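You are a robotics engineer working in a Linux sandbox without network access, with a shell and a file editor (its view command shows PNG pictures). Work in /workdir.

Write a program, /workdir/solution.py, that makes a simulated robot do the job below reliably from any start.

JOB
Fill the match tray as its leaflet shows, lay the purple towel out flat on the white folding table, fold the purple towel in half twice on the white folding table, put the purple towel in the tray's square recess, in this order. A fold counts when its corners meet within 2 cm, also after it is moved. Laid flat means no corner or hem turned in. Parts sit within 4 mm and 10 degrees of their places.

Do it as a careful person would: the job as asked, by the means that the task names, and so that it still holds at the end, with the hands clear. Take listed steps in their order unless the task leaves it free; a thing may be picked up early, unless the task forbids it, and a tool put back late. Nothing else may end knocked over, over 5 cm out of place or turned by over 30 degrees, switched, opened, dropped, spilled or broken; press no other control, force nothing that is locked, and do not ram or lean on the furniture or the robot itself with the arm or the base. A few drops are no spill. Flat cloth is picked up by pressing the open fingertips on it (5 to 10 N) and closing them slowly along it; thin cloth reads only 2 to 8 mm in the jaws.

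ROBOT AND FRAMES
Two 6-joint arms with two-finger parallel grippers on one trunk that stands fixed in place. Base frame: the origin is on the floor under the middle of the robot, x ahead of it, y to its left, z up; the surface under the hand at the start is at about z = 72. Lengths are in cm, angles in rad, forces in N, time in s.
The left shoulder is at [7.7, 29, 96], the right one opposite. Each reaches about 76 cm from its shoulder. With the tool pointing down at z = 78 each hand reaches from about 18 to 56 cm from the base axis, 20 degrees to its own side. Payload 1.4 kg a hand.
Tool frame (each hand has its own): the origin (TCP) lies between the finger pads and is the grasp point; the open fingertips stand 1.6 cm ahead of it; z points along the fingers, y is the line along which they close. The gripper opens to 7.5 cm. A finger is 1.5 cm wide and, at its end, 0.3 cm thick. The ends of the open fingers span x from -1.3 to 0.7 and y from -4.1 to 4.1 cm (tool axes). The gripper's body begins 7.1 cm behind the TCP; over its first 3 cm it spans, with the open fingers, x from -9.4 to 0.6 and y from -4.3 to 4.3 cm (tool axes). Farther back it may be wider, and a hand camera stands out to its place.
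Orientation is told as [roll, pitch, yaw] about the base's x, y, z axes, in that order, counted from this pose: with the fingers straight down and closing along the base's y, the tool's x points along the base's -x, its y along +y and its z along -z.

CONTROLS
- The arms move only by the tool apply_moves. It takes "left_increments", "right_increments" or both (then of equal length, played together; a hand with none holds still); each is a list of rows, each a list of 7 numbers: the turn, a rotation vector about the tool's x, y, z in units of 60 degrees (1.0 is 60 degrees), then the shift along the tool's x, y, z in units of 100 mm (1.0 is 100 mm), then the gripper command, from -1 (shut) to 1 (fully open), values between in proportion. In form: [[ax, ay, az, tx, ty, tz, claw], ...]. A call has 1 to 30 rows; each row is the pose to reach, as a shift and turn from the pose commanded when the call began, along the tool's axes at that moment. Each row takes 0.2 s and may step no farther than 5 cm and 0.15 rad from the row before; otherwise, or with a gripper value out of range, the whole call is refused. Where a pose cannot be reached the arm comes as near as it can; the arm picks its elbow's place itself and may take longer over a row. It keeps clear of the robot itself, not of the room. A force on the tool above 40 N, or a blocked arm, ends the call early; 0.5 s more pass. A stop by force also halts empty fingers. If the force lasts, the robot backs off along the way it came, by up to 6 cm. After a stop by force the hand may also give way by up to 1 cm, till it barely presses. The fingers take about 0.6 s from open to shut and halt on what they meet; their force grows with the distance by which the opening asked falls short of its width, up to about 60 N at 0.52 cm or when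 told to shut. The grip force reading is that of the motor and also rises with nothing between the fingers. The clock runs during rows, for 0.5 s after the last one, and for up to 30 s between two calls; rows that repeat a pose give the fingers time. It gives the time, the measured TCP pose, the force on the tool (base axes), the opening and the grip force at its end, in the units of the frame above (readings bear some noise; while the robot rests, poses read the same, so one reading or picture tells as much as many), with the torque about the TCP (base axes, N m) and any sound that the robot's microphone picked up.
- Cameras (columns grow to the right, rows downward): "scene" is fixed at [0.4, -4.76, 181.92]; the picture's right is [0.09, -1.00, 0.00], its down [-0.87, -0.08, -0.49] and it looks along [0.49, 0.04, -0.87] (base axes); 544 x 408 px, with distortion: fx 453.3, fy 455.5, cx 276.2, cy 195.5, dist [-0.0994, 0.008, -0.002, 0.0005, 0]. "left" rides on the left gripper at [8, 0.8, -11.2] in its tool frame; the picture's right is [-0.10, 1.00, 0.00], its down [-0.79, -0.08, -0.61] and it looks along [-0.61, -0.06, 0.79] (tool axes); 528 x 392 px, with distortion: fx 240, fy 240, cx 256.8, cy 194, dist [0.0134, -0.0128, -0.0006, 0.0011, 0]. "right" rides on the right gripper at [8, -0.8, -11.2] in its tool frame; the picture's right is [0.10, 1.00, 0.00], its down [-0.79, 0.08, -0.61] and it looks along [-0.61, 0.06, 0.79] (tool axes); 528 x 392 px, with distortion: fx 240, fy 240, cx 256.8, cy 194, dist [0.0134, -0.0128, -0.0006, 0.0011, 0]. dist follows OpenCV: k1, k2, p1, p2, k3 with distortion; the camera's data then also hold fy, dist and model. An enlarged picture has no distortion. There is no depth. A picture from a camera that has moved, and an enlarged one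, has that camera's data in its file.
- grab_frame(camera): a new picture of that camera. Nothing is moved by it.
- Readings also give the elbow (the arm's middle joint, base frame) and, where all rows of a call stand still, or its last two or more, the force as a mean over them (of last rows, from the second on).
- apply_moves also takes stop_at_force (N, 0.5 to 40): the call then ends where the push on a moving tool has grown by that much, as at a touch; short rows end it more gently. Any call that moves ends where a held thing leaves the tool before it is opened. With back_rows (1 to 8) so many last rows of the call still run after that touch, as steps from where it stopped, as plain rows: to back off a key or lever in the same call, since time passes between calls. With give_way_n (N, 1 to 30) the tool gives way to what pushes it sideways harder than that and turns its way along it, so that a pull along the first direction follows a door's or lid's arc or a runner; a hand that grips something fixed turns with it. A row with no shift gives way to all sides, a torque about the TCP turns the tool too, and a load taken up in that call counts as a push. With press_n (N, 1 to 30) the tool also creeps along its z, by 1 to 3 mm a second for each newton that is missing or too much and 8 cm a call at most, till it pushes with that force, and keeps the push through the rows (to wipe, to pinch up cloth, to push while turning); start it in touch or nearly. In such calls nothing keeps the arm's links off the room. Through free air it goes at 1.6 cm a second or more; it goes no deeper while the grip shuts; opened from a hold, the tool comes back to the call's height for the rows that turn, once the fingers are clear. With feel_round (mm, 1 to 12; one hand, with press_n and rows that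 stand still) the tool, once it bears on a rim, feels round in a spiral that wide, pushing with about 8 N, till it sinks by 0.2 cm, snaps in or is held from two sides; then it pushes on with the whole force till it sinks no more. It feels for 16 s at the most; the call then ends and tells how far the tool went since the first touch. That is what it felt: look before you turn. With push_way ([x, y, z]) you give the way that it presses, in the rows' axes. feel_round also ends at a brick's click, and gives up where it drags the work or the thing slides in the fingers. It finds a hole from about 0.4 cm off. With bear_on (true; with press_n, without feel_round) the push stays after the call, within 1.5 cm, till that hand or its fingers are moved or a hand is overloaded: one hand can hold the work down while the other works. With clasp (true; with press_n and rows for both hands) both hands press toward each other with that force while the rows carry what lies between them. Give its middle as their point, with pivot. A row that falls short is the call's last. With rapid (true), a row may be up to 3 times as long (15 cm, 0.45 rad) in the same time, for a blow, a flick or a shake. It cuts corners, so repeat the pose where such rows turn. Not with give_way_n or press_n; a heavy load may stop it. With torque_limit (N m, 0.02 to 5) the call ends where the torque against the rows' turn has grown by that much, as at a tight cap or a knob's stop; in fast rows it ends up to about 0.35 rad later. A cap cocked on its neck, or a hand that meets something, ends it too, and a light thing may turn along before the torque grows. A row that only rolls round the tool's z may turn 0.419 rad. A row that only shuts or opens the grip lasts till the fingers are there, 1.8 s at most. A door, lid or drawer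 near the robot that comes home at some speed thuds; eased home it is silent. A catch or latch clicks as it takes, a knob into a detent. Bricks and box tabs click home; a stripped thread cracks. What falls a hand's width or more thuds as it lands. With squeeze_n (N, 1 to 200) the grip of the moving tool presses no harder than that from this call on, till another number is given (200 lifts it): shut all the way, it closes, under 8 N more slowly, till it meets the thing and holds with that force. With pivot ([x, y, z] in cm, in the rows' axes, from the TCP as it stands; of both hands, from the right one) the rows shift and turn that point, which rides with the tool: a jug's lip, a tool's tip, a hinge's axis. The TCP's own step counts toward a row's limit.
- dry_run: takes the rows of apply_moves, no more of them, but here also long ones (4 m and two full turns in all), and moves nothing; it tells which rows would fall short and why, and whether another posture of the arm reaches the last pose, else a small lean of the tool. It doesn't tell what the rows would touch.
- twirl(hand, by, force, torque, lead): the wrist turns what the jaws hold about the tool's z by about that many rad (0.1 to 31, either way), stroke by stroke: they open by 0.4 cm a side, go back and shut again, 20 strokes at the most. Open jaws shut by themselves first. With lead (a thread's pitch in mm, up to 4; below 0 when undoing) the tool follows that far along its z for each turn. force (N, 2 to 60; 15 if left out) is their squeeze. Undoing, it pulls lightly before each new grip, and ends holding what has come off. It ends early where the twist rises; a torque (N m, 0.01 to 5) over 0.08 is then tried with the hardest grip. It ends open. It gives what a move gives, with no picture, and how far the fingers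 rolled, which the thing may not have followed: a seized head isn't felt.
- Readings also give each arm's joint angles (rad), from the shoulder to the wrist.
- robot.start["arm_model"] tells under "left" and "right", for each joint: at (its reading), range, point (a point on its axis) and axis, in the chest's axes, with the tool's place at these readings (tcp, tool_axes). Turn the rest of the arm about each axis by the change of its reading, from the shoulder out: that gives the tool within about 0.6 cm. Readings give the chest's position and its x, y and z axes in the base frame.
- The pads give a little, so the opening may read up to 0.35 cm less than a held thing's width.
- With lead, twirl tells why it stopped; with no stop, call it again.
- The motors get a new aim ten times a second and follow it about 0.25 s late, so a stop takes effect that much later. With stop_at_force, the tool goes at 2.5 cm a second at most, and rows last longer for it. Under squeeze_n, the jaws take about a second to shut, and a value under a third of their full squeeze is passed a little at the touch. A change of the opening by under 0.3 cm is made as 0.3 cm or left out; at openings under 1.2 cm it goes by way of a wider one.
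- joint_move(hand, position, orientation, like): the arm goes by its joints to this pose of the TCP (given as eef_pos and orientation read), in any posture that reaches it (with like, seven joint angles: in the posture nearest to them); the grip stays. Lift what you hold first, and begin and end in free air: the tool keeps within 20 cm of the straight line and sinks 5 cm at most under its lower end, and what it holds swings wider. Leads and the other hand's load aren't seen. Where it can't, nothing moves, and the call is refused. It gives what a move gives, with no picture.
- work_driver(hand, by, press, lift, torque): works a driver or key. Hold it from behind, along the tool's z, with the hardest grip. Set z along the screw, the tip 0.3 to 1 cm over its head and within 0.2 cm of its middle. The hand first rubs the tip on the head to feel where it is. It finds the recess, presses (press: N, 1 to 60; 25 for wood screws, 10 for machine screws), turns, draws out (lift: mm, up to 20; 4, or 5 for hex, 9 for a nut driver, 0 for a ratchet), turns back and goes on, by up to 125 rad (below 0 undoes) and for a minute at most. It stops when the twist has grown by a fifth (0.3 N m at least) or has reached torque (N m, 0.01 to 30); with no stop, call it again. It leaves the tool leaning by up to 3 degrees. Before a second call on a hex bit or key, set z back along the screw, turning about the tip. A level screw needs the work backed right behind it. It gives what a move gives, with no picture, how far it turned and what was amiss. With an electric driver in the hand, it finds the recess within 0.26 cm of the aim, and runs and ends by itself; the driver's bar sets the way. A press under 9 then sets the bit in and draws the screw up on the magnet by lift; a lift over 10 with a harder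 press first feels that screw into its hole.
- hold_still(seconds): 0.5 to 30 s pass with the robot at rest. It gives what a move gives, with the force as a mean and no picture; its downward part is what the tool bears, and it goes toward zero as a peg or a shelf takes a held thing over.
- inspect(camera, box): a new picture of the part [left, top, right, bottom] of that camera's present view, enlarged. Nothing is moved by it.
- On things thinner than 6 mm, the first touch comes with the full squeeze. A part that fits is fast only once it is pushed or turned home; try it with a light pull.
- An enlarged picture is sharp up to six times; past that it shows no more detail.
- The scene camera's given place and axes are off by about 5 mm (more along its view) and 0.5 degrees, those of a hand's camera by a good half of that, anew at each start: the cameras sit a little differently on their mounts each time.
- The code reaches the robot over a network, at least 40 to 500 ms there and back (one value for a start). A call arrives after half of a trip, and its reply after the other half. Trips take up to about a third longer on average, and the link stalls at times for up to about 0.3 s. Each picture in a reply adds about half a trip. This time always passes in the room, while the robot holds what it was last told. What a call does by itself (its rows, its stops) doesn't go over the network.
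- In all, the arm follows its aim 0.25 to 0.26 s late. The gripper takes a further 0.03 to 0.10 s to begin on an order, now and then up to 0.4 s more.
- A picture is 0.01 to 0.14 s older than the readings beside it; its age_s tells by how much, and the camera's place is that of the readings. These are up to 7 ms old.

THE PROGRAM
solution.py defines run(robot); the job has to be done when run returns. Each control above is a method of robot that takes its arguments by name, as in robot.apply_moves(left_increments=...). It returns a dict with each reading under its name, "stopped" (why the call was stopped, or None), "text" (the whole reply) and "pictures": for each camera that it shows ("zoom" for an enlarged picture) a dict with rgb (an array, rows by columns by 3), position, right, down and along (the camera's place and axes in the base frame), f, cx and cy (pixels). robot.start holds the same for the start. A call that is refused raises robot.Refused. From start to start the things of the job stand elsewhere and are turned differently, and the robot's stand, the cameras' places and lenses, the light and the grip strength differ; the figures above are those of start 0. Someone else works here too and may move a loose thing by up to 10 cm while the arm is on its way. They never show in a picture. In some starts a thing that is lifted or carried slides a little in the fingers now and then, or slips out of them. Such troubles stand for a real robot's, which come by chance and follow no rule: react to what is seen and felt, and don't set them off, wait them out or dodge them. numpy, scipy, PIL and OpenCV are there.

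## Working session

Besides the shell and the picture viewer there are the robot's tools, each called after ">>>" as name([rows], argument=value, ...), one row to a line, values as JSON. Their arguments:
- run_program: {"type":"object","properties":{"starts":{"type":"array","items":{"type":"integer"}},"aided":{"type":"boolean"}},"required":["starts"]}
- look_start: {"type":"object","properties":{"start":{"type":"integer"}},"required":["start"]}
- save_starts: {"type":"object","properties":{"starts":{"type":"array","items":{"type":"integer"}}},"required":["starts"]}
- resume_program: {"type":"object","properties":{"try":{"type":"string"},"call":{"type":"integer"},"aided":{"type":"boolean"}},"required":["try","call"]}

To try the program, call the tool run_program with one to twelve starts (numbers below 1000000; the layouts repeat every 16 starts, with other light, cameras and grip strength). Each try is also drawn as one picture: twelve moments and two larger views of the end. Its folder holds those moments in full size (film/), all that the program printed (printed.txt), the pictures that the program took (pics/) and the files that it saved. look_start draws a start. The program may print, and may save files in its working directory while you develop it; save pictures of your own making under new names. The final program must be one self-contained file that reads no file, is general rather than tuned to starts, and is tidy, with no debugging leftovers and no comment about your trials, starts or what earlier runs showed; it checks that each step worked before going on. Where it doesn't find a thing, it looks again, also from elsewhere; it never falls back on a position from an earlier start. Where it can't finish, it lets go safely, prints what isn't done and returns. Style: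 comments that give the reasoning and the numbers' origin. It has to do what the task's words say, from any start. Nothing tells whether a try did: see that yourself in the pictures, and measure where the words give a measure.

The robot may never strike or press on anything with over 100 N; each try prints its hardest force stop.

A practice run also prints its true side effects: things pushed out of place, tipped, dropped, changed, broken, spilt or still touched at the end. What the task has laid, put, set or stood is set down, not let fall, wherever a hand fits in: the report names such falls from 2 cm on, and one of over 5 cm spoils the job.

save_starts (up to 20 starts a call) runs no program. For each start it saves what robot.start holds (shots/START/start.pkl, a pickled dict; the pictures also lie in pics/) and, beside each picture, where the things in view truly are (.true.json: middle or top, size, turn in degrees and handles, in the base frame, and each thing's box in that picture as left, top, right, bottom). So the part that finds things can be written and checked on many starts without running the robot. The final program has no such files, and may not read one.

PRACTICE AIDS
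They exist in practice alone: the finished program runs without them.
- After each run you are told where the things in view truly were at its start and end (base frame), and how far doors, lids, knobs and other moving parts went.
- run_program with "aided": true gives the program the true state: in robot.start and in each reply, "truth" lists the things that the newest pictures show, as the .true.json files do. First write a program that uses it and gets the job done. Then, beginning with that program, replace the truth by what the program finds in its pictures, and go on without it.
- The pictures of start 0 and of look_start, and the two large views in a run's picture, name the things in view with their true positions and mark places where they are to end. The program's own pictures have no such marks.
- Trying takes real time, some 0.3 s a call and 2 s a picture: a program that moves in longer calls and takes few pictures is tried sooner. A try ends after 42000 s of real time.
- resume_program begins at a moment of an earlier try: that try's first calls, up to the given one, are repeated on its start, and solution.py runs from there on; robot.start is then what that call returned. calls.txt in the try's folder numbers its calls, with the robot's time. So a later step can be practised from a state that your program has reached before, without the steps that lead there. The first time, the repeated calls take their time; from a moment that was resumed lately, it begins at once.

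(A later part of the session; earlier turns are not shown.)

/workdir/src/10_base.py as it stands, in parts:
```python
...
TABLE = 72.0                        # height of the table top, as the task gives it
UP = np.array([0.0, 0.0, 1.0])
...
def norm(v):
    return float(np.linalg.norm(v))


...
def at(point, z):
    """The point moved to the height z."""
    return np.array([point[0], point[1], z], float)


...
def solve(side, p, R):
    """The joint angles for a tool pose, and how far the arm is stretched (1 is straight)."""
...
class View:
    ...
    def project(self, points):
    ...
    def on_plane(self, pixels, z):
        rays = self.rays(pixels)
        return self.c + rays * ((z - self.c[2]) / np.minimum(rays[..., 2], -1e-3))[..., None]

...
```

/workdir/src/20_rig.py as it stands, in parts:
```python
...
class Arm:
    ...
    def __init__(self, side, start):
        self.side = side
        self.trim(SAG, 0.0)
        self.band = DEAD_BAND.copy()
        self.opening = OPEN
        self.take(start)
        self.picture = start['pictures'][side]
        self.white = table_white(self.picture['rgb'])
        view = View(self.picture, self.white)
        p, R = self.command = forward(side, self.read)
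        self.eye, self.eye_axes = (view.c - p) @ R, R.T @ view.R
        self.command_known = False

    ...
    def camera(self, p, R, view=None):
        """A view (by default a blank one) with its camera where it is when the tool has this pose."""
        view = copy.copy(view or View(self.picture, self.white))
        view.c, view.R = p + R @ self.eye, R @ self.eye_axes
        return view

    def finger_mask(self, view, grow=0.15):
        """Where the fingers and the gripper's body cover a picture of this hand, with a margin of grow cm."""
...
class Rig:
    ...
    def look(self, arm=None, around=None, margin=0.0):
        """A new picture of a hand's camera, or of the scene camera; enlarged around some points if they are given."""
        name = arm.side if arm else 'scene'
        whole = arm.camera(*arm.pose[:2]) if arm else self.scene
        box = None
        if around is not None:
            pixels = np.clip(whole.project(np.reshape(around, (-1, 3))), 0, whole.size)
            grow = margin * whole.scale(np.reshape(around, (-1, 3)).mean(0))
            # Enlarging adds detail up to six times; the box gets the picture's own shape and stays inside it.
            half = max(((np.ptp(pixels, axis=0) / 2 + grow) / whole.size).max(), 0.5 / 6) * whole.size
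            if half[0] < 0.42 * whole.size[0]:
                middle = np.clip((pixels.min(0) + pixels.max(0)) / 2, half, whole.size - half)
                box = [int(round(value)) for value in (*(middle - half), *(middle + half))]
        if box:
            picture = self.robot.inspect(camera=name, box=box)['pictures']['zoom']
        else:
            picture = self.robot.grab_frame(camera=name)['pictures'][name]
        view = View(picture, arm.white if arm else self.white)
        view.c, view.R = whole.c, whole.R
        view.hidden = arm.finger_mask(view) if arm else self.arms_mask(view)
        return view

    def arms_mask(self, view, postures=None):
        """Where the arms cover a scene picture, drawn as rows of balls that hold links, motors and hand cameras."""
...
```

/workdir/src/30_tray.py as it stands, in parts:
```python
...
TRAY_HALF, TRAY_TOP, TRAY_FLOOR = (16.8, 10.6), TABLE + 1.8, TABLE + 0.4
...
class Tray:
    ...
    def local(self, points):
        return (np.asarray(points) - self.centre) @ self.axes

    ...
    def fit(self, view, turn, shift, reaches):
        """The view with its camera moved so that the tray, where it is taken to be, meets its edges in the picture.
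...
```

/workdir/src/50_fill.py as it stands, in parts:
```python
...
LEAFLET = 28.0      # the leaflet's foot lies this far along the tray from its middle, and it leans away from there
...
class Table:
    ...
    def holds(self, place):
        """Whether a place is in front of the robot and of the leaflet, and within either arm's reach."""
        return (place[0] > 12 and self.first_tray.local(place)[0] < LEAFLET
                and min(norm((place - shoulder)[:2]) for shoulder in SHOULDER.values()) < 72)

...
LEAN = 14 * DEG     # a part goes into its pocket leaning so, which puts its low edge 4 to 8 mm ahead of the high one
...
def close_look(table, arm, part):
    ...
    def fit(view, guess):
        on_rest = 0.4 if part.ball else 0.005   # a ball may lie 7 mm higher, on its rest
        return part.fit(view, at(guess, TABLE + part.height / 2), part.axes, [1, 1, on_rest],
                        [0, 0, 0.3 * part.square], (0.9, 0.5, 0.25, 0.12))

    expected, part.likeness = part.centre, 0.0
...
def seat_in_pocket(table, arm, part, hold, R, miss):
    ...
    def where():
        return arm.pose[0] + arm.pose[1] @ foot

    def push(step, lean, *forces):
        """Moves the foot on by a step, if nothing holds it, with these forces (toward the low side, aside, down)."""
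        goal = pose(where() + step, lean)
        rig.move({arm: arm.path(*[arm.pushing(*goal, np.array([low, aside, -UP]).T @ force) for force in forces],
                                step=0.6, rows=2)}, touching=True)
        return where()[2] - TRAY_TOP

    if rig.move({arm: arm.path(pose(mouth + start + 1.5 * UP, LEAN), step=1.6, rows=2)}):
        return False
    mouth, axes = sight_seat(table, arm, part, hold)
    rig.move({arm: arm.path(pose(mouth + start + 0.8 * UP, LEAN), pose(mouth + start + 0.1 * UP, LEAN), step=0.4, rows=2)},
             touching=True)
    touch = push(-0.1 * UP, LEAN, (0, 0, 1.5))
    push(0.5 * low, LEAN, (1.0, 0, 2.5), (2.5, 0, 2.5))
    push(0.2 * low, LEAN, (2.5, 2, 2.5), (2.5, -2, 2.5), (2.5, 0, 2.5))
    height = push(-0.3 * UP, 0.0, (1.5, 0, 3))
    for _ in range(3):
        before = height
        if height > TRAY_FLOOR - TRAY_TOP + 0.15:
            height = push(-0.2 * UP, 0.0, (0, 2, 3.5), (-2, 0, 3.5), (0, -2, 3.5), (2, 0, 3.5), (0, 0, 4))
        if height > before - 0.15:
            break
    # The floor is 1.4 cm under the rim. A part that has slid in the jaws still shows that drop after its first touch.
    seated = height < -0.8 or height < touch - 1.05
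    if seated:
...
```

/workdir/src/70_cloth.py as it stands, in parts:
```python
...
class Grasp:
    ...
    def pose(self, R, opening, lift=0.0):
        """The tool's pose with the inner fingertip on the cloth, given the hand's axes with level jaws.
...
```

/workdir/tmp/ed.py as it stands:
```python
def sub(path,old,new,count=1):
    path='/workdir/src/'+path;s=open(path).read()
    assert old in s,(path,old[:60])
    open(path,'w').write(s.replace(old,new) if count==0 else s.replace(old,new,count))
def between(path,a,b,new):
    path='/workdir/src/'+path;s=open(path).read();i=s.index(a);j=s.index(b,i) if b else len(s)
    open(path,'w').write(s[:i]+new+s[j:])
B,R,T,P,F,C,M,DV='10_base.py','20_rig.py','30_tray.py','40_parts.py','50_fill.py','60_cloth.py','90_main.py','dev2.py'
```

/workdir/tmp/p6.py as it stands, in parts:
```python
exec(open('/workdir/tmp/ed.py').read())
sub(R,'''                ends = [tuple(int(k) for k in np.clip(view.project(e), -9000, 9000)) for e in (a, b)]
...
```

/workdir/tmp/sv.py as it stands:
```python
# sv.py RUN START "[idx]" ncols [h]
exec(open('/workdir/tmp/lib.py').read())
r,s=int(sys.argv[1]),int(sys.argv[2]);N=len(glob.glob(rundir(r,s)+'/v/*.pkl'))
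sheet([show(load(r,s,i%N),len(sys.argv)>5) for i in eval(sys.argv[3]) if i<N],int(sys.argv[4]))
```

```bash
cd /workdir; python3 - <<'E'
exec(open('tmp/ed.py').read());C='70_cloth.py'
sub(R,'''        self.eye, self.eye_axes = (view.c - p) @ R, R.T @ view.R
''','''        self.eye, self.eye_axes = self.given_eye = (view.c - p) @ R, R.T @ view.R
''')
sub(R,'''        view.c, view.R = whole.c, whole.R
        view.hidden = arm.finger_mask(view) if arm else self.arms_mask(view)
        return view
''','''        if arm:
            # An arm may still be settling when its move has ended, so the picture's own reading counts.
            R = view.R @ arm.given_eye[1].T
            arm.read = solve(arm.side, view.c - R @ arm.given_eye[0], R)[0]
            whole = arm.camera(*arm.pose[:2], view)
        view.c, view.R = whole.c, whole.R
        view.hidden = arm.finger_mask(view) if arm else self.arms_mask(view)
        return view
''')
sub(F,'''        """Whether a place is in front of the robot and of the leaflet, and within either arm's reach."""
        return (place[0] > 12 and self.first_tray.local(place)[0] < LEAFLET
                and min(''','''        """Whether a place is in front of the robot and of the leaflet, not far from the tray and within reach."""
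        u, v, _ = self.first_tray.local(place)
        return (place[0] > 12 and u < LEAFLET and abs(v) < 62
                and min(''')
sub(F,'''        on_rest = 0.4 if part.ball else 0.005   # a ball may lie 7 mm higher, on its rest
        return part.fit(view, at(guess, TABLE + part.height / 2), part.axes, [1, 1, on_rest],
                        [0, 0, 0.3 * part.square], (0.9, 0.5, 0.25, 0.12))
''','''        level = TABLE + part.height / 2
        centre, axes, quality = part.fit(view, at(guess, level), part.axes, [1, 1, 0.4 if part.ball else 0.25],
                                         [0, 0, 0.3 * part.square], (0.9, 0.5, 0.25, 0.12))
        # A ball may lie 7 mm higher, on its rest. The others' height is better known than their size tells it.
        return centre if part.ball else view.on_plane(view.project(centre), level), axes, quality
''')
sub(F,'''    touch = push(-0.1 * UP, LEAN, (0, 0, 1.5))
    push(0.5 * low, LEAN, (1.0, 0, 2.5), (2.5, 0, 2.5))
    push(0.2 * low, LEAN, (2.5, 2, 2.5), (2.5, -2, 2.5), (2.5, 0, 2.5))
    height = push(-0.3 * UP, 0.0, (1.5, 0, 3))
''','''    touch = where()[2] - TRAY_TOP
    for _ in range(3):
        before, touch = touch, push(-0.1 * UP, LEAN, (0, 0, 1.5))
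        if touch > before - 0.2:
            break
    push(0.5 * low, LEAN, (1.0, 0, 2.5), (2.5, 0, 2.5))
    if (where() - mouth) @ low < 0:     # friction has held it short of the wall
        push(0.3 * low, LEAN, (3.5, 0, 1.5))
    push(0.2 * low, LEAN, (2.5, 2, 2.5), (2.5, -2, 2.5), (2.5, 0, 2.5))
    if norm((where() - mouth)[:2]) > 1.1:
        return False
    height = push(-0.3 * UP, 0.0, (1.5, 0, 3))
''')
E
cat > tmp/fd.py <<'E'
import sys,re
r=sys.argv[1]
for s in sys.argv[2:]:
    L=open(f'/workdir/runs/{r}_start{s}/dev.txt').read().split('\n')
    for i,l in enumerate(L):
        if '] fold True' in l:
            j=max(k for k in range(i) if '] see ' in L[k]);print('==',s)
            for k in L[j:i+3]:
                if 'follow 4' in k or 'follow 16' in k or ' fit ' in k: continue
                print(re.sub(r'array|\(|\)|,|\'','',k)[14:300])
E
python3 tmp/fd.py 011 1 28
```

```text
== 1
149] see folds None area 654 seen 1.00 miss 0.73 wavy 0.10 [25.64 25.73] [25.54 25.54] err [0.61 0.13 0.45 0.63] 
n 1.0 top 73.6 [[27.4 7.1 73.6] [51.3 -0.6 72.3] [59.1 23.0 72.9] [35.1 31.3 72.8]] maxH 35.78 max3 35.78
150] found_by left [59.08 23.12 72.  ] [-0.24 -0.33  0.  ] to true [0.27 0.21 0.9 ]
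151] found_by right [51.32 -1.21 72.  ] [0.38 1.23 0.  ] to true [-0.39 -0.62  0.3 ]
151] pinch [left -253 2 gap 0.3 tip [56.73 21.95 71.72] off [ 0.02  0.11 -0.58] F [3.04 1.15 6.74] right 27 18 gap 0.42 tip [50.89  1.73 72.39] off [ 0.24 -0.35  0.09] F [-0.92 -1.86  9.66]]
152] found_by left [34.46 30.75 72.  ] [0.68 0.52 0.  ] to true [0.56 0.03 0.8 ]
153] found_by right [27.23  8.01 72.  ] [-0.7   0.09  0.  ] to true [ 1.27 -0.81  1.7 ]
153] follow 8 [l [37.03 28.4  72.88] off [-0.5  -0.2  -0.12] 0.3 r [30.67  7.92 73.46] off [-0.    0.32  0.46] 0.38]
155]    own [[28.0 7.1 73.6] [31.4 7.2 73.2] [37.6 28.6 74.6] [35.7 31.2 72.9]] maxH 25.30 max3 25.31
155] fold True
157] see folds 1 area 325 seen 1.00 miss 0.67 wavy 0.18 [12.85 12.84] [25.76 25.06] err [11.06 11.87  0.7   0.5 ] 
n 0.52 top 74.9 [[28.1 7.0 73.4] [29.5 6.9 74.9] [36.0 30.4 73.5] [35.7 31.2 72.8]] maxH 25.37 max3 25.37
== 1
157] see folds 1 area 325 seen 1.00 miss 0.67 wavy 0.18 [12.85 12.84] [25.76 25.06] err [11.06 11.87  0.7   0.5 ] 
n 0.52 top 74.9 [[28.1 7.0 73.4] [29.5 6.9 74.9] [36.0 30.4 73.5] [35.7 31.2 72.8]] maxH 25.37 max3 25.37
158] found_by left [35.1  30.85 72.  ] [0.1  0.23 0.  ] to true [0.5  0.12 0.8 ]
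158] pinch [left -18 10 gap 0.76 tip [37.16 27.33 72.19] off [-0.42  0.31 -0.6 ] F [1.08 1.76 5.2 ]]
159] found_by left [27.71  7.16 72.  ] [0.07 0.24 0.  ] to true [ 0.23 -0.    1.4 ]
159] follow 8 [l [32.28  9.81 73.96] off [-0.04 -0.35  0.16] 0.68]
160]    own [[28.0 7.4 73.4] [29.3 7.4 74.8] [30.1 9.6 76.6] [30.6 12.3 74.9]] maxH 5.55 max3 5.75
160] fold True
162] see folds 2 area 161 seen 1.00 miss 0.54 wavy 0.15 [12.63 12.65] [12.81 12.88] err [11.61 16.39 11.56  0.26] 
n 0.27 top 76.3 [[27.9 7.3 73.1] [28.6 7.1 73.8] [29.0 6.8 74.3] [28.5 8.3 74.7]] maxH 1.58 max3 1.98
== 28
41] see folds None area 657 seen 1.00 miss 0.51 wavy 0.07 [25.69 25.72] [25.64 25.65] err [0.73 0.31 0.55 0.19] 
n 1.0 top 73.7 [[31.0 28.1 73.7] [25.9 2.9 72.3] [51.2 -0.9 73.2] [55.5 23.7 72.3]] maxH 36.18 max3 36.18
42] found_by left [55.79 23.59 72.  ] [-0.21 -0.19  0.  ] to true [-0.09  0.3   0.3 ]
43] found_by right [51.21 -1.63 72.  ] [-0.02  1.08  0.  ] to true [ 0.01 -0.35  1.2 ]
43] pinch [left -55 10 gap 0.41 tip [53.98 22.15 72.05] off [ 0.28  0.08 -0.25] F [ 2.58 -0.23  7.03] right 35 18 gap 0.3 tip [50.14  1.17 72.43] off [ 0.28 -0.17  0.13] F [ 0.94 -0.13 11.3 ]]
44] found_by left [30.26 27.75 72.  ] [0.3  0.31 0.  ] to true [ 0.53 -0.06  1.7 ]
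45] found_by right [25.84  3.79 72.  ] [-0.2  -0.28  0.  ] to true [ 0.56 -0.72  0.3 ]
45] follow 8 [l [33.09 25.65 72.96] off [-0.23 -0.12 -0.04] 0.34 r [30.04  4.14 73.47] off [0.22 0.53 0.47] 0.28]
47]    own [[31.5 28.0 73.6] [26.3 2.8 72.3] [30.6 3.3 74.0] [33.4 25.7 73.2]] maxH 25.73 max3 25.76
47] fold True
49] see folds 1 area 337 seen 1.00 miss 0.64 wavy 0.21 [12.7  13.62] [25.74 25.78] err [11.23 11.02  0.68  0.56] 
n 0.53 top 74.4 [[31.4 27.9 73.7] [26.9 2.7 72.3] [29.0 2.2 73.3] [32.3 26.4 74.4]] maxH 25.81 max3 25.81
== 28
49] see folds 1 area 337 seen 1.00 miss 0.64 wavy 0.21 [12.7  13.62] [25.74 25.78] err [11.23 11.02  0.68  0.56] 
n 0.53 top 74.4 [[31.4 27.9 73.7] [26.9 2.7 72.3] [29.0 2.2 73.3] [32.3 26.4 74.4]] maxH 25.81 max3 25.81
50] found_by left [30.75 27.68 72.  ] [ 0.44 -0.08  0.  ] to true [0.2 0.3 1.7]
50] pinch [left -9 10 gap 0.73 tip [33.77 24.36 72.36] off [-0.4   0.41 -0.43] F [1.77 1.77 4.45]]
51] found_by left [27.02  2.16 72.  ] [-0.54  1.68  0.  ] to true [ 0.12 -0.14  0.3 ]
51] follow 8 [l [30.51  6.93 73.95] off [-0.05 -0.32  0.15] 0.64]
52]    own [[28.1 9.4 75.6] [26.6 3.7 72.3] [28.5 3.3 73.2] [28.3 5.1 76.0]] maxH 6.11 max3 6.75
52] fold True
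54] see folds 2 area 170 seen 1.00 miss 1.04 wavy 0.20 [13.03 14.16] [12.19 13.11] err [11.38 16.21 11.29  0.92] 
n 0.28 top 75.4 [[25.8 5.3 73.6] [26.6 3.7 72.3] [28.5 3.2 73.1] [26.9 4.2 72.8]] maxH 3.42 max3 3.46
```

```bash
cd /workdir; python3 tmp/sv.py 11 1 "[148,149,150,151,152,153,154,156,157,158,159,161]" 4
```

```text
(no output)
```

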